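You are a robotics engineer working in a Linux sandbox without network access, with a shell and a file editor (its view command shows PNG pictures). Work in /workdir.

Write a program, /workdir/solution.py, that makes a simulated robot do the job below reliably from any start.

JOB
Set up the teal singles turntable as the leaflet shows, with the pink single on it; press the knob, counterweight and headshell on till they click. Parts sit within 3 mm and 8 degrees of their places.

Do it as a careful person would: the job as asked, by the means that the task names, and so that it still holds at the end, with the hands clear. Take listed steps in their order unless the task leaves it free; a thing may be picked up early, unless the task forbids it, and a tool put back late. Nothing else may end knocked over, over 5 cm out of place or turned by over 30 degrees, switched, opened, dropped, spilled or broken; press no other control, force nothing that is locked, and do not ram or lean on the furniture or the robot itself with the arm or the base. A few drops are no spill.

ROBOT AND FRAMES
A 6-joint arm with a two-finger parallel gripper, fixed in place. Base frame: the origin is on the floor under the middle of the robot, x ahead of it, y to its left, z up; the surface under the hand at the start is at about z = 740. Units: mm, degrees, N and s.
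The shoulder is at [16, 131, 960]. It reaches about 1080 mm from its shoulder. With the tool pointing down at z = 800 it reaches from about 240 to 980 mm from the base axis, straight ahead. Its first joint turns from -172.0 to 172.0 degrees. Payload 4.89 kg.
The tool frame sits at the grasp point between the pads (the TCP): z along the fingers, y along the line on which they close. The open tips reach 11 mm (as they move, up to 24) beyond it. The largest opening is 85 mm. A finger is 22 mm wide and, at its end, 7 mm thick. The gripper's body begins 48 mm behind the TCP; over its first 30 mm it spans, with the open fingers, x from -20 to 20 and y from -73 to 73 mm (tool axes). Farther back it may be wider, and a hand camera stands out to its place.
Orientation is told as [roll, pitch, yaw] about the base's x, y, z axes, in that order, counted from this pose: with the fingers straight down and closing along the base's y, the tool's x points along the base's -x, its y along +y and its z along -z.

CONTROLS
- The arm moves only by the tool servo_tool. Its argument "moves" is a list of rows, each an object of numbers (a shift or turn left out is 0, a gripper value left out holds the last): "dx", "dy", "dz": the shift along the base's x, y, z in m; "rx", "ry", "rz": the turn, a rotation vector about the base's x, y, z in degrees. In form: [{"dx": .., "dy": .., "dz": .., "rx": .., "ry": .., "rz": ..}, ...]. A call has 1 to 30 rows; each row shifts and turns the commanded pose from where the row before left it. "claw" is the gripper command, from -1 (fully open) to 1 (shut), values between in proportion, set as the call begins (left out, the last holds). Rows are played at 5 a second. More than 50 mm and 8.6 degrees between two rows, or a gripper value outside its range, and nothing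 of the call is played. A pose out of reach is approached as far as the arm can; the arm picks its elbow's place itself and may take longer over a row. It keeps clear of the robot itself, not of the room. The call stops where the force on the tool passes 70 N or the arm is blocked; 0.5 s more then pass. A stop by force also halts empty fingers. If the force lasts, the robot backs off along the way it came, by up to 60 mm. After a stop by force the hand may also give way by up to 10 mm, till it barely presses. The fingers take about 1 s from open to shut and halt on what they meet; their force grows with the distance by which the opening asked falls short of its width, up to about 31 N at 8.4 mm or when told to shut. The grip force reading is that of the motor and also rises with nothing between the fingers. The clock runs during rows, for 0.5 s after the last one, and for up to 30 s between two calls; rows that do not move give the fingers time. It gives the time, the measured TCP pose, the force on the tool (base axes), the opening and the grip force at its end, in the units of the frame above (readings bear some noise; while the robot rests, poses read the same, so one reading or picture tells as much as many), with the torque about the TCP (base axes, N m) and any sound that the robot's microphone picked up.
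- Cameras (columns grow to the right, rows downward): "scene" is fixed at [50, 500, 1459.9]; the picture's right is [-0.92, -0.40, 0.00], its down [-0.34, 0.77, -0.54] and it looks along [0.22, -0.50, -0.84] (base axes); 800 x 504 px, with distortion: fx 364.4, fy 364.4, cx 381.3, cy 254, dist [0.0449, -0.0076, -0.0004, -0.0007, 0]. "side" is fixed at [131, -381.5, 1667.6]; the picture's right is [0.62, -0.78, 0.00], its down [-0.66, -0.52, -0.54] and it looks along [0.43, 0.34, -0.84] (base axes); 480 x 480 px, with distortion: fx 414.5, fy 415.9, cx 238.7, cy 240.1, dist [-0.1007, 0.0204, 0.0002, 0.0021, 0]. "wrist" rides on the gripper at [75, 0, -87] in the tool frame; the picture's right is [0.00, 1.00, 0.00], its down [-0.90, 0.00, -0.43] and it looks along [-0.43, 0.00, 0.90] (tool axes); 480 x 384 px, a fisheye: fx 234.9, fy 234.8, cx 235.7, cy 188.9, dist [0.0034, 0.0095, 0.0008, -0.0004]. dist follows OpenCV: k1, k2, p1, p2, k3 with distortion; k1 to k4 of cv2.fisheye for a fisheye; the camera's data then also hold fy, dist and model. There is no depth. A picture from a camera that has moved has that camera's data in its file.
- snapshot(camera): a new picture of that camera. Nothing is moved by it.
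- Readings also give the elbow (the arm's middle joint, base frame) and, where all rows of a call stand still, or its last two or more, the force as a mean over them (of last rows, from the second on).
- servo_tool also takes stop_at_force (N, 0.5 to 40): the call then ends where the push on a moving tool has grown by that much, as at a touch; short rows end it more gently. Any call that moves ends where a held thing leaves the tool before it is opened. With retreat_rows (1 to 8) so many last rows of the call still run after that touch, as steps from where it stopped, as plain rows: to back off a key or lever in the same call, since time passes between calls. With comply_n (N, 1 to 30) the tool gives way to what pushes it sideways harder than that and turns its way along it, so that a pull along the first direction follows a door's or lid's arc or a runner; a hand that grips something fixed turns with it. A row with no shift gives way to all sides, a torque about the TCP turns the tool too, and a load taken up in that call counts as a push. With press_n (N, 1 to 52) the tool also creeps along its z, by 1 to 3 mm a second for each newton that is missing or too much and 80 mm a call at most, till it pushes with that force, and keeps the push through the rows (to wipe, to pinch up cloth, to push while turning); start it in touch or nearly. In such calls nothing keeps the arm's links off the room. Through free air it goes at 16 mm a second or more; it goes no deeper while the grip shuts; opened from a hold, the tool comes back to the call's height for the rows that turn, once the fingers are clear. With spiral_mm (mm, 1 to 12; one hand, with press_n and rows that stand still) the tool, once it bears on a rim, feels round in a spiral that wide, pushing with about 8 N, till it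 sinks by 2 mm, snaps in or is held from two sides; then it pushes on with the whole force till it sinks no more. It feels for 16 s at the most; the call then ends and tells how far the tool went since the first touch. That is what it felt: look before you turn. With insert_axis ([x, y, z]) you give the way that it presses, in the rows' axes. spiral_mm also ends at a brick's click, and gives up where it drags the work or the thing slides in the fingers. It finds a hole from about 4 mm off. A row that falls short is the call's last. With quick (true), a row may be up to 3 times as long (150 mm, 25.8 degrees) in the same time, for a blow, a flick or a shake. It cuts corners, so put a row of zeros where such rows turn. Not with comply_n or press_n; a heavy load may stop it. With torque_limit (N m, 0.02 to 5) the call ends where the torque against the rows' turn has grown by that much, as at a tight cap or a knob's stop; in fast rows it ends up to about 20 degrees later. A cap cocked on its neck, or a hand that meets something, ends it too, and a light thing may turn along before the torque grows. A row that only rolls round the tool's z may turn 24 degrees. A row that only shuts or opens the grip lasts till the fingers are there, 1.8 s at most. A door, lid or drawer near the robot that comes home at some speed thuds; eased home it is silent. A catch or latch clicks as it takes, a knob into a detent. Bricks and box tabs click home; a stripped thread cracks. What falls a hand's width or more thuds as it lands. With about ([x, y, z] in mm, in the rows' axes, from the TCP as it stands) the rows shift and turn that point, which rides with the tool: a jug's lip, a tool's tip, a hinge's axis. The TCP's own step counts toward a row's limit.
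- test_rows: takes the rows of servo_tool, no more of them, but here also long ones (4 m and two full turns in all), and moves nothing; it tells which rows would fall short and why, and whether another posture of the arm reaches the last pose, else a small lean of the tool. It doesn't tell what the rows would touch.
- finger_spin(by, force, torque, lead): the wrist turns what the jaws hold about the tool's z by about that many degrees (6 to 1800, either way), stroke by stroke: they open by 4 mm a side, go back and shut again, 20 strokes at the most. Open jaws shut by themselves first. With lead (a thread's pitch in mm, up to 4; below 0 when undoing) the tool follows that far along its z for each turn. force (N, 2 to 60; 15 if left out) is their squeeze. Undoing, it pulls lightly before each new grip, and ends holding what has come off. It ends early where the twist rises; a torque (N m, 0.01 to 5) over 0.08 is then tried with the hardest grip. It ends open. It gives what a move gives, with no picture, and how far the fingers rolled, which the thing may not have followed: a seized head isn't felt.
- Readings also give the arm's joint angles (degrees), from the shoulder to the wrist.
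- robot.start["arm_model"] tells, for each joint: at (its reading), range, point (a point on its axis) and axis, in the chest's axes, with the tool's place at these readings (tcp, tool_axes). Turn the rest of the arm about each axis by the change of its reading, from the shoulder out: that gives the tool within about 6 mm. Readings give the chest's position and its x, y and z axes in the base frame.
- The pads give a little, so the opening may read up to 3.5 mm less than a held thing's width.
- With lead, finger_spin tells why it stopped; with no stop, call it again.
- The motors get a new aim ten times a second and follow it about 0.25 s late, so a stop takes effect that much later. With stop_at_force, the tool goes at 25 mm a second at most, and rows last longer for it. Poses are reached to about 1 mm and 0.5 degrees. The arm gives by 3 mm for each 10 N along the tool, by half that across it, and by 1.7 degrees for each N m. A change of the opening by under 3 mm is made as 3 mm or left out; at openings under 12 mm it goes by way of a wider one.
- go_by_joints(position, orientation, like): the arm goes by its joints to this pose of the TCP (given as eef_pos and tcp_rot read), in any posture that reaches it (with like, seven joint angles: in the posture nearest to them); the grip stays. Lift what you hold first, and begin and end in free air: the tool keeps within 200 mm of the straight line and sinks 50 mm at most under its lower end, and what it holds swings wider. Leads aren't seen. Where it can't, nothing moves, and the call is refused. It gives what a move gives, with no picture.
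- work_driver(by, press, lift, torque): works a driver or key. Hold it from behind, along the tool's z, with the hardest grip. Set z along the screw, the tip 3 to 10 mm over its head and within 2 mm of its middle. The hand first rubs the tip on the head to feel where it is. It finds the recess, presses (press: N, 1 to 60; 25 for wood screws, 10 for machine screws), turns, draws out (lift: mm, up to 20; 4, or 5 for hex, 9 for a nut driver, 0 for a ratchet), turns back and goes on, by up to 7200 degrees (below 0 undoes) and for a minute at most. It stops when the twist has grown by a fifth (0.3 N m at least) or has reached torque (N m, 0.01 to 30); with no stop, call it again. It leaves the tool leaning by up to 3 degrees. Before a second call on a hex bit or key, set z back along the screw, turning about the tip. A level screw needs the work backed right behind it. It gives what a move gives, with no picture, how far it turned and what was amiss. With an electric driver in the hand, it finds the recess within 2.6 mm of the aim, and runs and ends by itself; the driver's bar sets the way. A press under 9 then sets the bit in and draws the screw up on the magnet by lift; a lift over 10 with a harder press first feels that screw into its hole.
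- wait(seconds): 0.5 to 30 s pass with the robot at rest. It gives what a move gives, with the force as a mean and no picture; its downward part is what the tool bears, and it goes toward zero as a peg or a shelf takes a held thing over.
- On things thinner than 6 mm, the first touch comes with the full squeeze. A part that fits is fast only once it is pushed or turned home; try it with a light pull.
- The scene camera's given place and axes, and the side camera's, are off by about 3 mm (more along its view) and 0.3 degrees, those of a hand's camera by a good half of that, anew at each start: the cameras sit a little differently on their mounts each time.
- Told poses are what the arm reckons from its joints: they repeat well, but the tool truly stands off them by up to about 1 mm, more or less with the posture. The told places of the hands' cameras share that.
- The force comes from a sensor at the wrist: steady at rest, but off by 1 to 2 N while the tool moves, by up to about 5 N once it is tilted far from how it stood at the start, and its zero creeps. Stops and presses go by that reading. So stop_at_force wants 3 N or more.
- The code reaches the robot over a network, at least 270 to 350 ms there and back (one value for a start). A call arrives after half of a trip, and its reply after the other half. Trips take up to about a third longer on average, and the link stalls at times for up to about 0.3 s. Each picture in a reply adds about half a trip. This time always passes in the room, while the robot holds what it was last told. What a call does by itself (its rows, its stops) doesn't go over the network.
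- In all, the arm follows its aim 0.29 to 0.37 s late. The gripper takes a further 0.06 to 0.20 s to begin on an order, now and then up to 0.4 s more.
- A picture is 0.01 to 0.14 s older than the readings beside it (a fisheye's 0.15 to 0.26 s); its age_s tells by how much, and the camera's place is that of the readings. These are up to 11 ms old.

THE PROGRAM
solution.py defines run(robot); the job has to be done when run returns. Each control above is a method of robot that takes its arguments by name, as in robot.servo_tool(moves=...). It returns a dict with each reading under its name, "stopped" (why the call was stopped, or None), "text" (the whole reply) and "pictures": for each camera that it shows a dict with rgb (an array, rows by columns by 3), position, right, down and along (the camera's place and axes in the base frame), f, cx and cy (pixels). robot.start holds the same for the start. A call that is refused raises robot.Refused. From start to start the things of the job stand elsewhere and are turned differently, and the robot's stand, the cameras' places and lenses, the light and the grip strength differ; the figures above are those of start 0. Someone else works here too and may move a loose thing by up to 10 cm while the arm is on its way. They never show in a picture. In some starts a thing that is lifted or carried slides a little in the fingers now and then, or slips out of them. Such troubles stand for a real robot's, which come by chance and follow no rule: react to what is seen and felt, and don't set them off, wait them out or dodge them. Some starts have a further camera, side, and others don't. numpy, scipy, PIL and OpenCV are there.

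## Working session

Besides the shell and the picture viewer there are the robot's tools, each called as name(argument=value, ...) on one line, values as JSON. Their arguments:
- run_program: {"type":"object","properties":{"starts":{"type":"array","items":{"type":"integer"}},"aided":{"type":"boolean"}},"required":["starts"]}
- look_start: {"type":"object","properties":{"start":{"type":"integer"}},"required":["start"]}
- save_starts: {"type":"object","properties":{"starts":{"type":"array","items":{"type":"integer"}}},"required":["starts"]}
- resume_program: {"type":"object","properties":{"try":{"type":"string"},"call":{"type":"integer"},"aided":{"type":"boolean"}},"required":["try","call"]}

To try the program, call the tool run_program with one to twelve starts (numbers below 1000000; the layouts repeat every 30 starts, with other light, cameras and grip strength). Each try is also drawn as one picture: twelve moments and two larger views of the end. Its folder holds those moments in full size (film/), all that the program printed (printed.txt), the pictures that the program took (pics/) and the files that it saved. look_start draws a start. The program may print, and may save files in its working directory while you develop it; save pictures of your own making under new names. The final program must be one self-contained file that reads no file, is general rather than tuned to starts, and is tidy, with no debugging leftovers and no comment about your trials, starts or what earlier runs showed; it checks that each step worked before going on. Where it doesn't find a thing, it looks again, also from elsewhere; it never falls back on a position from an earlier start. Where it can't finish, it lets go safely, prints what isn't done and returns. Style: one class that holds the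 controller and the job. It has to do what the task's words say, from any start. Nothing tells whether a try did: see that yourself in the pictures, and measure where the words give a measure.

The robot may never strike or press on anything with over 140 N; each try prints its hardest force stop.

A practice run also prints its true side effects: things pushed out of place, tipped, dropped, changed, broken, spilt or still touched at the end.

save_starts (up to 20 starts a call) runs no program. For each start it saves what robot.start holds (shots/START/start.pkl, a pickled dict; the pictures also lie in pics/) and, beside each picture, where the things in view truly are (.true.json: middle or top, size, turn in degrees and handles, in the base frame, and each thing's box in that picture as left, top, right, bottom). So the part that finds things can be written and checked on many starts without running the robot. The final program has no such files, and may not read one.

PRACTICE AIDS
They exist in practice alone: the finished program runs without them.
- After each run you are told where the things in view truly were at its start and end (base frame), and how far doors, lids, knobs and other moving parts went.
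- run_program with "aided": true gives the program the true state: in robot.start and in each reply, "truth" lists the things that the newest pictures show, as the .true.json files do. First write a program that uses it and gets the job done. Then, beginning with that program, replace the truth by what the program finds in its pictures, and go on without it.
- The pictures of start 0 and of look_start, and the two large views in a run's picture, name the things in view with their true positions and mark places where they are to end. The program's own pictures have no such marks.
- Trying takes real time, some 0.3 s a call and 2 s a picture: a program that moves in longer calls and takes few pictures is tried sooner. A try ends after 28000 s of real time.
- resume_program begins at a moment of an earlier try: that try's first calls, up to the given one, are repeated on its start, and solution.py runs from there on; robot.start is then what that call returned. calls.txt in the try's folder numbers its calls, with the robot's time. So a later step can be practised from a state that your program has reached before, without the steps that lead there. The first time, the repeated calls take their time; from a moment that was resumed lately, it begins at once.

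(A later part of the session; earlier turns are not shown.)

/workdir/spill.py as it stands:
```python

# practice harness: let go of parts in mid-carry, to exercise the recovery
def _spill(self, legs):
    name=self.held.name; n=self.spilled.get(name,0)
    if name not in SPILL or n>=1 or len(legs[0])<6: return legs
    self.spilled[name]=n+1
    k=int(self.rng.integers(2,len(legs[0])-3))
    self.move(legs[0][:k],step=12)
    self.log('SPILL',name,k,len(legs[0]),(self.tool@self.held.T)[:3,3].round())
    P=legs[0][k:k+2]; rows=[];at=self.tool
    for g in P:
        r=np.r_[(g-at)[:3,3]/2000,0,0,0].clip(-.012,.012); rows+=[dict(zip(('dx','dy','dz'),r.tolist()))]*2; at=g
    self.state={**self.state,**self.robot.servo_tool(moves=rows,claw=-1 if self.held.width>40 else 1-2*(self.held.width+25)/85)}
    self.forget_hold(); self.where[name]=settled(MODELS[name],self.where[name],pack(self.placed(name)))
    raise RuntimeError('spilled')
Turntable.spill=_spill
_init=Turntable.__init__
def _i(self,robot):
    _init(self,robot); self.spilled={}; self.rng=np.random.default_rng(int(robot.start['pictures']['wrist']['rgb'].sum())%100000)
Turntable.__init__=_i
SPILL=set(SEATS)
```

```bash
cd /workdir && cp -r src src_v8 && python build.py final && cp solution.py final_043.py && grep -n "#D\|log(\|open(\|pickle\|truth" solution.py; python - <<'E'
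import ast
s=open('/workdir/solution.py').read()
t=ast.parse(s)
print([n.name for n in t.body if isinstance(n,ast.ClassDef)], max(len(l) for l in s.splitlines()))
names={n.name for n in ast.walk(t) if isinstance(n,ast.FunctionDef)}
import re
print('unused:',[n for n in names if len(re.findall(r'\b'+n+r'\b',s))<2])
E
python -m pyflakes solution.py 2>&1 | head
```

```text
1962 lines
412:    colour = np.log(cv2.resize(rgb[10:300, 100:380], (56, 58), interpolation=cv2.INTER_AREA) / white + 0.05) @ TO_TONE.T
429:    colour = np.log(cv2.GaussianBlur(rgb, (0, 0), 0.7) + 0.05) @ TO_TONE.T
477:        view.likelihoods[tone] = -4.5 * np.log1p(misfit / 6) - np.float32(np.log(np.prod(spread)))
512:    least = np.float32([[[-2 - np.log(np.prod(TONES[tone][1]))]] for tone in shape.palette])
1413:    def in_the_open(self, name, T):
1425:            return self.in_the_open(name, found.T), score
1533:                if found.edges < 0.17 or not self.in_the_open(name, found.T):
['Turntable'] 131
unused: ['__init__']
python3.13: No module named pyflakes
```

run_program(starts=[400,403,405,407,409,412,414,416,419,421,424,427])

```text
start 400: the program ran to its end; ended at 925 s after 376 calls; force stops 0; side effects: none; picture: runs/043_start400/film.png
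truly, at the start (base frame, mm): singles turntable middle [770.0, -13.0, 794.0], turned 102.0 degrees; spindle hub middle [675.0, 355.0, 782.0], turned -90.0 degrees; drive wheel middle [643.0, 419.0, 755.0], turned -46.0 degrees; small platter middle [820.0, 285.0, 758.0], turned -82.0 degrees; centre adapter middle [601.0, 182.0, 756.0], turned -169.0 degrees; pink vinyl single middle [822.0, -300.0, 796.0], turned -90.0 degrees; short tonearm middle [683.0, -455.0, 749.0], turned -17.0 degrees; red headshell middle [630.0, -304.0, 758.0], turned -10.0 degrees; tonearm counterweight middle [632.0, -205.0, 763.0], turned 0.0 degrees; cream speed knob middle [581.0, -378.0, 753.0], turned 52.0 degrees
truly, at the end (base frame, mm): singles turntable middle [770.0, -13.0, 794.0], turned 102.0 degrees; spindle hub middle [778.0, -52.0, 796.0], turned -121.0 degrees; drive wheel middle [724.0, -63.0, 795.0], turned -83.0 degrees; small platter middle [779.0, -52.0, 802.0], turned -78.0 degrees; centre adapter middle [778.0, -53.0, 816.0], turned 174.0 degrees; pink vinyl single middle [778.0, -53.0, 811.0], turned -79.0 degrees; short tonearm middle [743.0, 78.0, 822.0], turned 101.0 degrees; red headshell middle [830.0, 96.0, 829.0], turned 101.0 degrees; tonearm counterweight middle [673.0, 64.0, 833.0], turned -78.0 degrees; cream speed knob middle [842.0, 62.0, 798.0], turned 112.0 degrees; beige felt board middle [760.0, 0.0, 770.0], turned -90.0 degrees; turntable leaflet middle [1066.0, -46.0, 873.0], turned -90.0 degrees

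start 403: the program ran to its end; ended at 837 s after 341 calls; force stops 0; side effects: none; picture: runs/043_start403/film.png
truly, at the start (base frame, mm): singles turntable middle [769.0, -90.0, 794.0], turned 107.0 degrees; spindle hub middle [675.0, 255.0, 782.0], turned -90.0 degrees; drive wheel middle [606.0, 239.0, 755.0], turned 125.0 degrees; small platter middle [820.0, 185.0, 758.0], turned -82.0 degrees; centre adapter middle [671.0, 142.0, 756.0], turned -103.0 degrees; pink vinyl single middle [822.0, -400.0, 796.0], turned -90.0 degrees; short tonearm middle [676.0, -344.0, 762.0], turned -93.0 degrees; red headshell middle [630.0, -404.0, 758.0], turned -10.0 degrees; tonearm counterweight middle [632.0, -305.0, 763.0], turned 0.0 degrees; cream speed knob middle [577.0, -449.0, 748.0], turned -45.0 degrees
truly, at the end (base frame, mm): singles turntable middle [769.0, -90.0, 794.0], turned 107.0 degrees; spindle hub middle [781.0, -129.0, 796.0], turned -118.0 degrees; drive wheel middle [728.0, -144.0, 795.0], turned 84.0 degrees; small platter middle [781.0, -129.0, 802.0], turned -72.0 degrees; centre adapter middle [781.0, -129.0, 816.0], turned -128.0 degrees; pink vinyl single middle [780.0, -130.0, 811.0], turned -80.0 degrees; short tonearm middle [734.0, -1.0, 822.0], turned 108.0 degrees; red headshell middle [818.0, 26.0, 829.0], turned 108.0 degrees; tonearm counterweight middle [666.0, -23.0, 833.0], turned -72.0 degrees; cream speed knob middle [834.0, -9.0, 798.0], turned -43.0 degrees; beige felt board middle [760.0, -100.0, 770.0], turned -90.0 degrees; turntable leaflet middle [1055.0, -119.0, 873.0], turned -90.0 degrees

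start 405: the program ran to its end; ended at 1346 s after 463 calls; force stops 0; side effects: none; picture: runs/043_start405/film.png
truly, at the start (base frame, mm): singles turntable middle [840.0, 50.0, 794.0], turned -90.0 degrees; spindle hub middle [777.0, 505.0, 761.0], turned -102.0 degrees; drive wheel middle [630.0, 354.0, 745.0], turned -92.0 degrees; small platter middle [920.0, 335.0, 758.0], turned -82.0 degrees; centre adapter middle [733.0, 238.0, 756.0], turned -107.0 degrees; pink vinyl single middle [922.0, -250.0, 796.0], turned -90.0 degrees; short tonearm middle [772.0, -386.0, 749.0], turned -7.0 degrees; red headshell middle [730.0, -254.0, 758.0], turned -10.0 degrees; tonearm counterweight middle [732.0, -155.0, 763.0], turned 0.0 degrees; cream speed knob middle [674.0, -363.0, 748.0], turned 116.0 degrees
truly, at the end (base frame, mm): singles turntable middle [840.0, 50.0, 794.0], turned -90.0 degrees; spindle hub middle [840.0, 90.0, 796.0], turned 32.0 degrees; drive wheel middle [895.0, 90.0, 795.0], turned -121.0 degrees; small platter middle [841.0, 90.0, 802.0], turned -90.0 degrees; centre adapter middle [840.0, 91.0, 816.0], turned -152.0 degrees; pink vinyl single middle [840.0, 91.0, 811.0], turned -70.0 degrees; short tonearm middle [848.0, -45.0, 822.0], turned -90.0 degrees; red headshell middle [759.0, -46.0, 829.0], turned -90.0 degrees; tonearm counterweight middle [919.0, -45.0, 833.0], turned 91.0 degrees; cream speed knob middle [754.0, -8.0, 798.0], turned 118.0 degrees; beige felt board middle [860.0, 50.0, 770.0], turned -90.0 degrees; turntable leaflet middle [1147.0, 69.0, 873.0], turned -90.0 degrees

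start 407: the program ran to its end; ended at 1067 s after 429 calls; force stops 0; side effects: none; picture: runs/043_start407/film.png
truly, at the start (base frame, mm): singles turntable middle [640.0, 50.0, 794.0], turned -90.0 degrees; spindle hub middle [586.0, 452.0, 771.0], turned 128.0 degrees; drive wheel middle [532.0, 346.0, 755.0], turned -13.0 degrees; small platter middle [720.0, 335.0, 758.0], turned -82.0 degrees; centre adapter middle [523.0, 249.0, 756.0], turned -11.0 degrees; pink vinyl single middle [722.0, -250.0, 796.0], turned -90.0 degrees; short tonearm middle [619.0, -372.0, 755.0], turned 165.0 degrees; red headshell middle [530.0, -254.0, 758.0], turned -10.0 degrees; tonearm counterweight middle [532.0, -155.0, 763.0], turned 0.0 degrees; cream speed knob middle [535.0, -380.0, 753.0], turned -72.0 degrees; beige felt board middle [660.0, 50.0, 770.0], turned -90.0 degrees
truly, at the end (base frame, mm): singles turntable middle [639.0, 51.0, 794.0], turned -91.0 degrees; spindle hub middle [639.0, 91.0, 796.0], turned 76.0 degrees; drive wheel middle [694.0, 91.0, 795.0], turned -44.0 degrees; small platter middle [639.0, 91.0, 802.0], turned -91.0 degrees; centre adapter middle [639.0, 91.0, 816.0], turned -24.0 degrees; pink vinyl single middle [639.0, 91.0, 811.0], turned -90.0 degrees; short tonearm middle [645.0, -44.0, 822.0], turned -91.0 degrees; red headshell middle [557.0, -43.0, 829.0], turned -91.0 degrees; tonearm counterweight middle [716.0, -45.0, 833.0], turned -91.0 degrees; cream speed knob middle [552.0, -6.0, 798.0], turned 13.0 degrees; beige felt board middle [660.0, 50.0, 770.0], turned -90.0 degrees; turntable leaflet middle [954.0, -35.0, 873.0], turned -93.0 degrees

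start 409: the program ran to its end; ended at 724 s after 308 calls; force stops 0; side effects: none; picture: runs/043_start409/film.png
truly, at the start (base frame, mm): singles turntable middle [813.0, 114.0, 794.0], turned -93.0 degrees; spindle hub middle [725.0, 455.0, 782.0], turned -90.0 degrees; drive wheel middle [636.0, 438.0, 753.0], turned -133.0 degrees; small platter middle [870.0, 385.0, 758.0], turned -82.0 degrees; centre adapter middle [722.0, 328.0, 756.0], turned 71.0 degrees; pink vinyl single middle [872.0, -200.0, 796.0], turned -90.0 degrees; short tonearm middle [742.0, -187.0, 770.0], turned 0.0 degrees; red headshell middle [680.0, -204.0, 758.0], turned -10.0 degrees; tonearm counterweight middle [682.0, -105.0, 763.0], turned 0.0 degrees; cream speed knob middle [629.0, -223.0, 753.0], turned 150.0 degrees; beige felt board middle [810.0, 100.0, 770.0], turned -90.0 degrees
truly, at the end (base frame, mm): singles turntable middle [813.0, 114.0, 794.0], turned -93.0 degrees; spindle hub middle [815.0, 154.0, 796.0], turned -110.0 degrees; drive wheel middle [870.0, 151.0, 795.0], turned -129.0 degrees; small platter middle [816.0, 153.0, 802.0], turned -93.0 degrees; centre adapter middle [815.0, 154.0, 816.0], turned 53.0 degrees; pink vinyl single middle [815.0, 154.0, 811.0], turned -90.0 degrees; short tonearm middle [815.0, 19.0, 822.0], turned -93.0 degrees; red headshell middle [727.0, 24.0, 829.0], turned -93.0 degrees; tonearm counterweight middle [887.0, 15.0, 833.0], turned 87.0 degrees; cream speed knob middle [724.0, 61.0, 798.0], turned 163.0 degrees; beige felt board middle [810.0, 100.0, 770.0], turned -90.0 degrees; turntable leaflet middle [1098.0, 110.0, 873.0], turned -89.0 degrees

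start 412: the program ran to its end; ended at 777 s after 320 calls; force stops 0; side effects: none; picture: runs/043_start412/film.png
truly, at the start (base frame, mm): singles turntable middle [731.0, 26.0, 794.0], turned -99.0 degrees; spindle hub middle [624.0, 425.0, 768.0], turned -172.0 degrees; drive wheel middle [615.0, 280.0, 755.0], turned -90.0 degrees; small platter middle [770.0, 285.0, 758.0], turned -82.0 degrees; centre adapter middle [551.0, 234.0, 756.0], turned 48.0 degrees; pink vinyl single middle [772.0, -300.0, 796.0], turned -90.0 degrees; short tonearm middle [686.0, -474.0, 752.0], turned 42.0 degrees; red headshell middle [580.0, -304.0, 758.0], turned -10.0 degrees; tonearm counterweight middle [582.0, -205.0, 763.0], turned 0.0 degrees; cream speed knob middle [579.0, -247.0, 758.0], turned -21.0 degrees; beige felt board middle [710.0, 0.0, 770.0], turned -90.0 degrees
truly, at the end (base frame, mm): singles turntable middle [731.0, 26.0, 794.0], turned -99.0 degrees; spindle hub middle [737.0, 65.0, 796.0], turned 164.0 degrees; drive wheel middle [791.0, 57.0, 795.0], turned -99.0 degrees; small platter middle [738.0, 65.0, 802.0], turned -99.0 degrees; centre adapter middle [737.0, 65.0, 816.0], turned -4.0 degrees; pink vinyl single middle [736.0, 65.0, 811.0], turned -90.0 degrees; short tonearm middle [724.0, -69.0, 822.0], turned -99.0 degrees; red headshell middle [637.0, -55.0, 829.0], turned -99.0 degrees; tonearm counterweight middle [795.0, -80.0, 833.0], turned -104.0 degrees; cream speed knob middle [637.0, -18.0, 798.0], turned 21.0 degrees; beige felt board middle [710.0, 0.0, 770.0], turned -90.0 degrees; turntable leaflet middle [995.0, -14.0, 873.0], turned -91.0 degrees

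start 414: the program ran to its end; ended at 814 s after 333 calls; force stops 0; side effects: none; picture: runs/043_start414/film.png
truly, at the start (base frame, mm): singles turntable middle [795.0, -53.0, 794.0], turned -2.0 degrees; spindle hub middle [725.0, 355.0, 782.0], turned -90.0 degrees; drive wheel middle [714.0, 426.0, 752.0], turned -8.0 degrees; small platter middle [870.0, 285.0, 758.0], turned -82.0 degrees; centre adapter middle [662.0, 119.0, 756.0], turned -173.0 degrees; pink vinyl single middle [872.0, -300.0, 796.0], turned -90.0 degrees; short tonearm middle [775.0, -441.0, 752.0], turned 101.0 degrees; red headshell middle [680.0, -304.0, 758.0], turned -10.0 degrees; tonearm counterweight middle [682.0, -205.0, 763.0], turned 0.0 degrees; cream speed knob middle [616.0, -277.0, 751.0], turned -89.0 degrees
truly, at the end (base frame, mm): singles turntable middle [795.0, -53.0, 794.0], turned -2.0 degrees; spindle hub middle [755.0, -51.0, 796.0], turned -114.0 degrees; drive wheel middle [757.0, 3.0, 795.0], turned -46.0 degrees; small platter middle [755.0, -51.0, 802.0], turned 178.0 degrees; centre adapter middle [755.0, -51.0, 816.0], turned 170.0 degrees; pink vinyl single middle [754.0, -51.0, 811.0], turned -100.0 degrees; short tonearm middle [890.0, -47.0, 822.0], turned -2.0 degrees; red headshell middle [887.0, -136.0, 829.0], turned -2.0 degrees; tonearm counterweight middle [893.0, 24.0, 833.0], turned 178.0 degrees; cream speed knob middle [851.0, -140.0, 798.0], turned 147.0 degrees; beige felt board middle [810.0, 0.0, 770.0], turned -90.0 degrees; turntable leaflet middle [1104.0, 51.0, 873.0], turned -90.0 degrees

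start 416: the program ran to its end; ended at 816 s after 321 calls; force stops 0; side effects: none; picture: runs/043_start416/film.png
truly, at the start (base frame, mm): singles turntable middle [767.0, -23.0, 794.0], turned -179.0 degrees; spindle hub middle [681.0, 354.0, 771.0], turned 20.0 degrees; drive wheel middle [611.0, 293.0, 755.0], turned 75.0 degrees; small platter middle [820.0, 235.0, 758.0], turned -82.0 degrees; centre adapter middle [611.0, 143.0, 756.0], turned 87.0 degrees; pink vinyl single middle [822.0, -350.0, 796.0], turned -90.0 degrees; short tonearm middle [710.0, -335.0, 762.0], turned -177.0 degrees; red headshell middle [630.0, -354.0, 758.0], turned -10.0 degrees; tonearm counterweight middle [632.0, -255.0, 763.0], turned 0.0 degrees; cream speed knob middle [579.0, -399.0, 753.0], turned -44.0 degrees; beige felt board middle [760.0, -50.0, 770.0], turned -90.0 degrees
truly, at the end (base frame, mm): singles turntable middle [767.0, -23.0, 794.0], turned -179.0 degrees; spindle hub middle [807.0, -22.0, 796.0], turned -52.0 degrees; drive wheel middle [809.0, -77.0, 795.0], turned -18.0 degrees; small platter middle [807.0, -22.0, 802.0], turned -177.0 degrees; centre adapter middle [807.0, -22.0, 816.0], turned 69.0 degrees; pink vinyl single middle [806.0, -23.0, 811.0], turned -60.0 degrees; short tonearm middle [672.0, -33.0, 822.0], turned -179.0 degrees; red headshell middle [670.0, 56.0, 829.0], turned -179.0 degrees; tonearm counterweight middle [674.0, -104.0, 833.0], turned -179.0 degrees; cream speed knob middle [707.0, 62.0, 798.0], turned -30.0 degrees; beige felt board middle [760.0, -50.0, 770.0], turned -90.0 degrees; turntable leaflet middle [1062.0, -89.0, 873.0], turned -89.0 degrees

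start 419: the program ran to its end; ended at 771 s after 318 calls; force stops 0; side effects: none; picture: runs/043_start419/film.png
truly, at the start (base frame, mm): singles turntable middle [685.0, -50.0, 794.0], turned -90.0 degrees; spindle hub middle [632.0, 368.0, 778.0], turned -11.0 degrees; drive wheel middle [557.0, 224.0, 755.0], turned 179.0 degrees; small platter middle [768.0, 235.0, 758.0], turned -82.0 degrees; centre adapter middle [578.0, 147.0, 756.0], turned -150.0 degrees; pink vinyl single middle [765.0, -350.0, 796.0], turned -90.0 degrees; short tonearm middle [635.0, -336.0, 770.0], turned 0.0 degrees; red headshell middle [572.0, -353.0, 758.0], turned -10.0 degrees; tonearm counterweight middle [575.0, -254.0, 763.0], turned 0.0 degrees; cream speed knob middle [517.0, -360.0, 751.0], turned 90.0 degrees
truly, at the end (base frame, mm): singles turntable middle [685.0, -50.0, 794.0], turned -90.0 degrees; spindle hub middle [686.0, -10.0, 796.0], turned -41.0 degrees; drive wheel middle [741.0, -10.0, 795.0], turned 164.0 degrees; small platter middle [686.0, -10.0, 802.0], turned -91.0 degrees; centre adapter middle [685.0, -9.0, 816.0], turned -166.0 degrees; pink vinyl single middle [685.0, -9.0, 811.0], turned -100.0 degrees; short tonearm middle [692.0, -145.0, 822.0], turned -90.0 degrees; red headshell middle [604.0, -145.0, 829.0], turned -90.0 degrees; tonearm counterweight middle [763.0, -145.0, 833.0], turned 91.0 degrees; cream speed knob middle [599.0, -107.0, 798.0], turned -61.0 degrees; beige felt board middle [705.0, -50.0, 770.0], turned -90.0 degrees; turntable leaflet middle [1016.0, 40.0, 873.0], turned -90.0 degrees

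start 421: the program ran to its end; ended at 762 s after 316 calls; force stops 0; side effects: none; picture: runs/043_start421/film.png
truly, at the start (base frame, mm): singles turntable middle [753.0, 47.0, 794.0], turned 177.0 degrees; spindle hub middle [697.0, 545.0, 763.0], turned -15.0 degrees; drive wheel middle [560.0, 342.0, 745.0], turned -80.0 degrees; small platter middle [820.0, 385.0, 758.0], turned -82.0 degrees; centre adapter middle [586.0, 208.0, 755.0], turned 58.0 degrees; pink vinyl single middle [822.0, -200.0, 796.0], turned -90.0 degrees; short tonearm middle [678.0, -154.0, 762.0], turned -177.0 degrees; red headshell middle [630.0, -204.0, 758.0], turned -10.0 degrees; tonearm counterweight middle [632.0, -105.0, 763.0], turned 0.0 degrees; cream speed knob middle [692.0, -281.0, 758.0], turned 41.0 degrees; beige felt board middle [760.0, 100.0, 770.0], turned -90.0 degrees
truly, at the end (base frame, mm): singles turntable middle [753.0, 47.0, 794.0], turned 177.0 degrees; spindle hub middle [793.0, 45.0, 796.0], turned -85.0 degrees; drive wheel middle [790.0, -10.0, 795.0], turned -45.0 degrees; small platter middle [793.0, 46.0, 802.0], turned -3.0 degrees; centre adapter middle [793.0, 45.0, 816.0], turned 49.0 degrees; pink vinyl single middle [793.0, 45.0, 811.0], turned -70.0 degrees; short tonearm middle [657.0, 44.0, 822.0], turned 178.0 degrees; red headshell middle [661.0, 132.0, 829.0], turned 178.0 degrees; tonearm counterweight middle [654.0, -27.0, 833.0], turned 177.0 degrees; cream speed knob middle [699.0, 136.0, 798.0], turned 78.0 degrees; beige felt board middle [760.0, 100.0, 770.0], turned -90.0 degrees; turntable leaflet middle [1059.0, 118.0, 873.0], turned -89.0 degrees

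start 424: the program ran to its end; ended at 784 s after 322 calls; force stops 0; side effects: none; picture: runs/043_start424/film.png
truly, at the start (base frame, mm): singles turntable middle [773.0, 78.0, 794.0], turned 95.0 degrees; spindle hub middle [671.0, 451.0, 778.0], turned -149.0 degrees; drive wheel middle [665.0, 330.0, 755.0], turned -90.0 degrees; small platter middle [820.0, 335.0, 758.0], turned -82.0 degrees; centre adapter middle [597.0, 280.0, 756.0], turned -32.0 degrees; pink vinyl single middle [822.0, -250.0, 796.0], turned -90.0 degrees; short tonearm middle [692.0, -237.0, 770.0], turned 0.0 degrees; red headshell middle [630.0, -254.0, 758.0], turned -10.0 degrees; tonearm counterweight middle [632.0, -155.0, 763.0], turned 0.0 degrees; cream speed knob middle [684.0, -352.0, 758.0], turned -16.0 degrees; beige felt board middle [760.0, 50.0, 770.0], turned -90.0 degrees
truly, at the end (base frame, mm): singles turntable middle [773.0, 78.0, 794.0], turned 95.0 degrees; spindle hub middle [777.0, 39.0, 796.0], turned -174.0 degrees; drive wheel middle [722.0, 34.0, 795.0], turned -106.0 degrees; small platter middle [777.0, 39.0, 802.0], turned -85.0 degrees; centre adapter middle [777.0, 38.0, 816.0], turned -56.0 degrees; pink vinyl single middle [776.0, 38.0, 811.0], turned -70.0 degrees; short tonearm middle [757.0, 172.0, 822.0], turned 95.0 degrees; red headshell middle [844.0, 180.0, 829.0], turned 95.0 degrees; tonearm counterweight middle [686.0, 165.0, 833.0], turned 95.0 degrees; cream speed knob middle [853.0, 144.0, 798.0], turned 19.0 degrees; beige felt board middle [760.0, 50.0, 770.0], turned -90.0 degrees; turntable leaflet middle [1056.0, 65.0, 873.0], turned -92.0 degrees

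start 427: the program ran to its end; ended at 847 s after 358 calls; force stops 0; side effects: none; picture: runs/043_start427/film.png
truly, at the start (base frame, mm): singles turntable middle [824.0, -26.0, 794.0], turned 175.0 degrees; spindle hub middle [748.0, 428.0, 768.0], turned 133.0 degrees; drive wheel middle [664.0, 300.0, 755.0], turned 10.0 degrees; small platter middle [870.0, 285.0, 758.0], turned -82.0 degrees; centre adapter middle [626.0, 54.0, 752.0], turned 138.0 degrees; pink vinyl single middle [872.0, -300.0, 796.0], turned -90.0 degrees; short tonearm middle [742.0, -287.0, 770.0], turned 0.0 degrees; red headshell middle [680.0, -304.0, 758.0], turned -10.0 degrees; tonearm counterweight middle [682.0, -205.0, 763.0], turned 0.0 degrees; cream speed knob middle [721.0, -456.0, 748.0], turned -96.0 degrees; beige felt board middle [810.0, 0.0, 770.0], turned -90.0 degrees
truly, at the end (base frame, mm): singles turntable middle [824.0, -26.0, 794.0], turned 175.0 degrees; spindle hub middle [864.0, -29.0, 796.0], turned 98.0 degrees; drive wheel middle [860.0, -84.0, 795.0], turned -86.0 degrees; small platter middle [865.0, -30.0, 802.0], turned -5.0 degrees; centre adapter middle [864.0, -30.0, 816.0], turned 135.0 degrees; pink vinyl single middle [864.0, -30.0, 811.0], turned -60.0 degrees; short tonearm middle [728.0, -25.0, 822.0], turned 176.0 degrees; red headshell middle [735.0, 63.0, 829.0], turned 176.0 degrees; tonearm counterweight middle [723.0, -96.0, 833.0], turned 0.0 degrees; cream speed knob middle [774.0, 65.0, 798.0], turned -54.0 degrees; beige felt board middle [810.0, 0.0, 770.0], turned -90.0 degrees; turntable leaflet middle [1107.0, -9.0, 873.0], turned -88.0 degrees
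```

```bash
cd /workdir; cat ends.py | head -40; cat around.py; for r in runs/043_*; do echo "$r waits $(grep -c ' wait' $r/calls.txt) printed: $(cat $r/printed.txt | head -3)"; done; head -5 runs/043_start405/calls.txt; grep -n " wait" runs/043_start40[057]/calls.txt runs/043_start427/calls.txt | cut -c1-160
```

```text
"""around.py RUN... : the wrist pictures before and after each setback of a run without logs"""
import cv2,glob,sys,numpy as np
rows=[]
for d in sys.argv[1:]:
    calls=[l.split() for l in open(d+'/calls.txt') if l[0].isdigit()]
    F=sorted(glob.glob(d+'/pics/*wrist.png'),key=lambda f:int(f.split('/')[-1].split('_')[0]))[1:]
    snaps=[c for c in calls if c[3]=='snapshot']
    for w in [c for c in calls if c[3]=='wait'][:-1]:
        k=sum(int(s[0])<int(w[0]) for s in snaps)
        ims=[]
        for j in (k-2,k-1,k+9,k+10,k+12):
            j=min(j,len(F)-1)
            im=cv2.imread(F[j])[::-1,::-1].copy()
            cv2.putText(im,f"{d.split('start')[1]} t{snaps[j][1]} (wait {w[1]})",(5,375),0,0.7,(0,255,255),2)
            ims.append(cv2.resize(im,(380,304)))
        rows.append(np.hstack(ims))
        i=calls.index(w); print(d,[' '.join(c[1:2]+c[3:]) for c in calls[i-9:i+1]])
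cv2.imwrite('v/around.png',np.vstack(rows))
runs/043_start400 waits 2 printed: 
runs/043_start403 waits 1 printed: 
runs/043_start405 waits 2 printed: 
runs/043_start407 waits 4 printed: 
runs/043_start409 waits 1 printed: 
runs/043_start412 waits 1 printed: 
runs/043_start414 waits 1 printed: 
runs/043_start416 waits 1 printed: 
runs/043_start419 waits 1 printed: 
runs/043_start421 waits 1 printed: 
runs/043_start424 waits 1 printed: 
runs/043_start427 waits 2 printed: 
1 2.3 s servo_tool
2 2.6 s snapshot
3 6.6 s servo_tool
4 6.9 s snapshot
5 9.5 s servo_tool
runs/043_start400/calls.txt:134:134 348.2 s wait
runs/043_start400/calls.txt:374:374 921.9 s wait
runs/043_start405/calls.txt:245:245 734.0 s wait
runs/043_start405/calls.txt:461:461 1342.7 s wait
runs/043_start407/calls.txt:70:70 177.4 s wait
runs/043_start407/calls.txt:164:164 399.0 s wait
runs/043_start407/calls.txt:328:328 810.4 s wait
runs/043_start407/calls.txt:427:427 1063.9 s wait
runs/043_start427/calls.txt:133:133 331.6 s wait
runs/043_start427/calls.txt:356:356 843.5 s wait
```

```bash
cd /workdir && python around.py runs/043_start400 runs/043_start405 runs/043_start407 runs/043_start427; python - <<'E'
# pauses in 405
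L=[l.split() for l in open('/workdir/runs/043_start405/calls.txt')]
t=[float(l[1]) for l in L]
print([(L[i][0],t[i],round(t[i]-t[i-1],1),L[i][3]) for i in range(1,len(L)) if t[i]-t[i-1]>11])
E
```

```text
runs/043_start400 ['332.4 servo_tool', '333.9 servo_tool', '335.3 servo_tool', '336.7 servo_tool', '338.5 servo_tool', '340.6 servo_tool', '342.4 servo_tool', '344.0 servo_tool', '345.9 servo_tool', '348.2 wait']
runs/043_start405 ['708.5 servo_tool', '710.7 servo_tool', '711.0 snapshot', '712.7 servo_tool', '715.6 servo_tool', '717.0 servo_tool', '718.5 servo_tool', '720.2 servo_tool', '731.7 servo_tool', '734.0 wait']
runs/043_start407 ['157.2 snapshot', '158.9 servo_tool', '161.7 servo_tool', '163.1 servo_tool', '164.5 servo_tool', '165.9 servo_tool', '167.7 servo_tool', '169.6 servo_tool', '175.0 servo_tool', '177.4 wait']
runs/043_start407 ['380.4 servo_tool', '380.7 snapshot', '387.9 servo_tool', '389.6 servo_tool', '390.0 snapshot', '391.5 servo_tool', '393.1 servo_tool', '394.7 servo_tool', '396.5 servo_tool', '399.0 wait']
runs/043_start407 ['792.8 servo_tool', '793.1 snapshot', '794.8 servo_tool', '797.6 servo_tool', '799.0 servo_tool', '800.5 servo_tool', '802.3 servo_tool', '803.9 servo_tool', '808.0 servo_tool', '810.4 wait']
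runs/043_start427 ['316.4 servo_tool', '317.8 servo_tool', '319.2 servo_tool', '320.6 servo_tool', '322.3 servo_tool', '324.1 servo_tool', '325.9 servo_tool', '327.5 servo_tool', '329.3 servo_tool', '331.6 wait']
[('13', 52.5, 33.9, 'servo_tool'), ('58', 177.7, 35.1, 'servo_tool'), ('68', 221.7, 29.4, 'servo_tool'), ('114', 335.2, 12.5, 'servo_tool'), ('212', 589.8, 35.1, 'servo_tool'), ('222', 640.8, 37.0, 'servo_tool'), ('236', 708.5, 33.1, 'servo_tool'), ('244', 731.7, 11.5, 'servo_tool'), ('258', 779.9, 25.4, 'servo_tool'), ('272', 839.2, 33.1, 'servo_tool'), ('282', 888.8, 35.7, 'servo_tool'), ('294', 947.0, 37.1, 'servo_tool'), ('304', 985.9, 20.7, 'servo_tool'), ('317', 1026.4, 12.6, 'servo_tool')]
```

View /workdir/v/around.png

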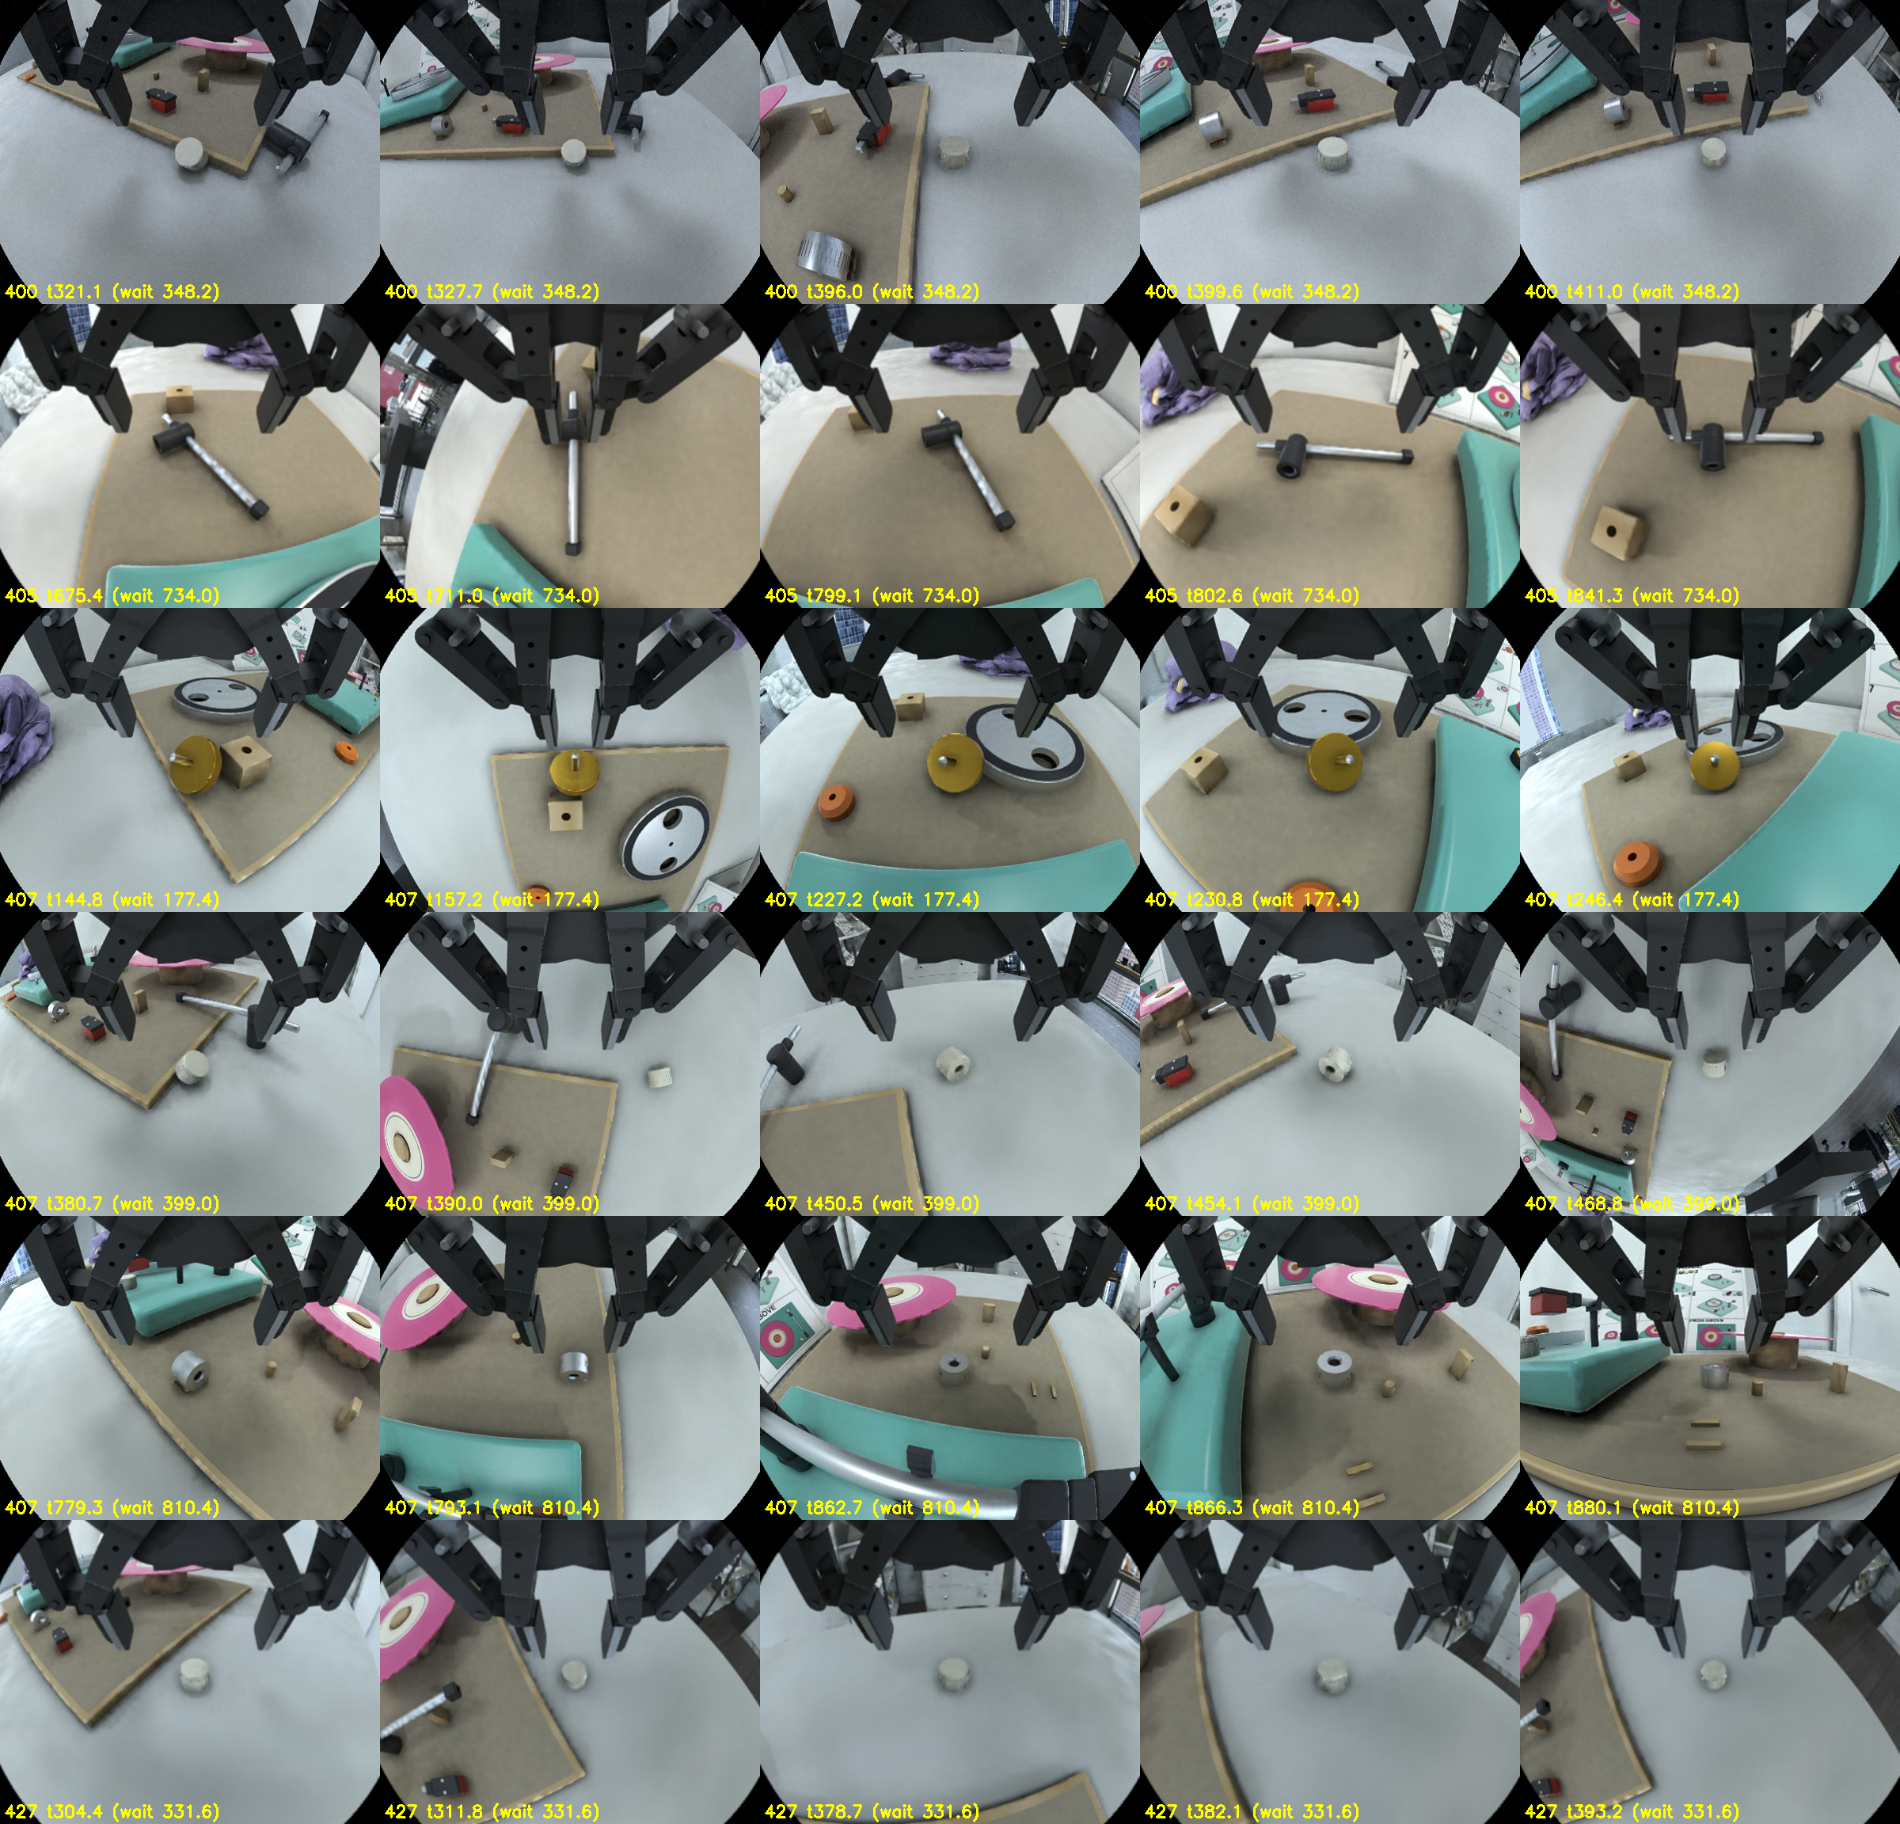

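View /workdir/runs/043_start405/film.png

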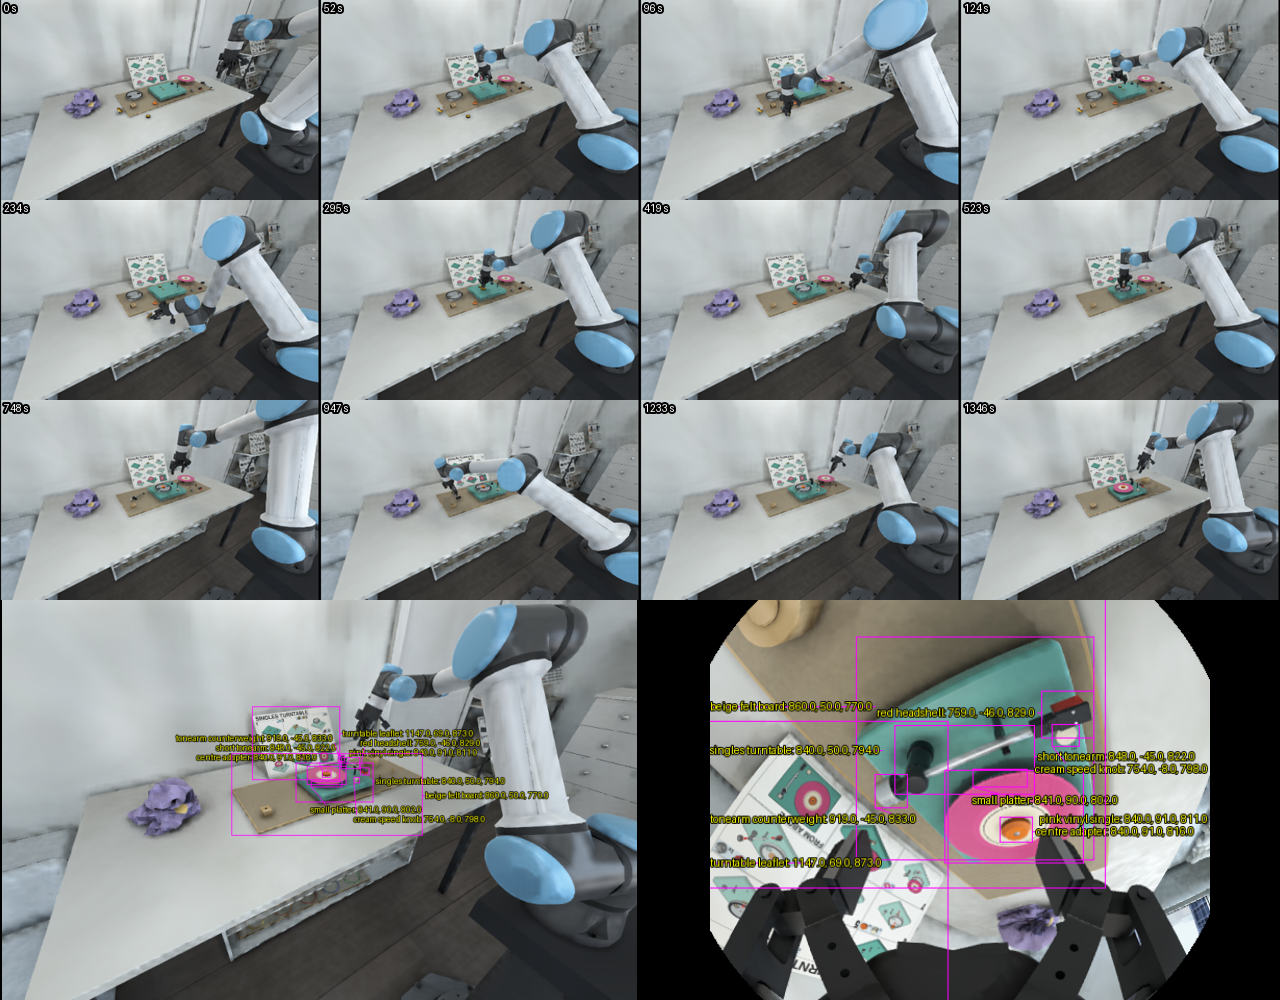

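```bash
cd /workdir && cat > chk.py <<'E'
import numpy as np,sys
# start: base x y deg | hub wheel platter adapter single tonearm(x y deg) headshell(x y deg) weight knob
nom=dict(hub=(-40,0),wheel=(-40,55),platter=(-40,0),adapter=(-40,0),single=(-40,0),tonearm=(95,7.7),headshell=(95,-80.6),weight=(95,78.6),knob=(58,-86))
for l in sys.stdin:
    v=list(map(float,l.split()))
    if not v: continue
    s,b,a=int(v[0]),np.array(v[1:3]),v[3]; P=np.reshape(v[4:22],(9,2)); best=None
    for da in np.linspace(-.5,.5,11):
        c,n=np.cos(np.radians(a+da)),np.sin(np.radians(a+da))
        e=np.linalg.norm((P-b)@np.array([[c,-n],[n,c]])-list(nom.values()),axis=1)
        if best is None or (e**2).sum()<(best**2).sum(): best=e
    print(s,'worst',round(best.max(),1),list(nom)[best.argmax()])
E
python chk.py <<'E'
400 770 -13 102 778 -52 724 -63 779 -52 778 -53 778 -53 743 78 830 96 673 64 842 62
403 769 -90 107 781 -129 728 -144 781 -129 781 -129 780 -130 734 -1 818 26 666 -23 834 -9
405 840 50 -90 840 90 895 90 841 90 840 91 840 91 848 -45 759 -46 919 -45 754 -8
407 639 51 -91 639 91 694 91 639 91 639 91 639 91 645 -44 557 -43 716 -45 552 -6
409 813 114 -93 815 154 870 151 816 153 815 154 815 154 815 19 727 24 887 15 724 61
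412 731 26 -99 737 65 791 57 738 65 737 65 736 65 724 -69 637 -55 795 -80 637 -18
414 795 -53 -2 755 -51 757 3 755 -51 755 -51 754 -51 890 -47 887 -136 893 24 851 -140
416 767 -23 -179 807 -22 809 -77 807 -22 807 -22 806 -23 672 -33 670 56 674 -104 707 62
419 685 -50 -90 686 -10 741 -10 686 -10 685 -9 685 -9 692 -145 604 -145 763 -145 599 -107
421 753 47 177 793 45 790 -10 793 46 793 45 793 45 657 44 661 132 654 -27 699 136
424 773 78 95 777 39 722 34 777 39 777 38 776 38 757 172 844 180 686 165 853 144
427 824 -26 175 864 -29 860 -84 865 -30 864 -30 864 -30 728 -25 735 63 723 -96 774 65
E
cmp solution.py final_043.py && echo same
```

```text
400 worst 0.9 adapter
403 worst 2.0 single
405 worst 1.1 platter
407 worst 0.8 wheel
409 worst 1.2 platter
412 worst 1.2 single
414 worst 1.4 weight
416 worst 1.3 single
419 worst 1.0 adapter
421 worst 0.9 headshell
424 worst 0.9 wheel
427 worst 1.4 headshell
same
```

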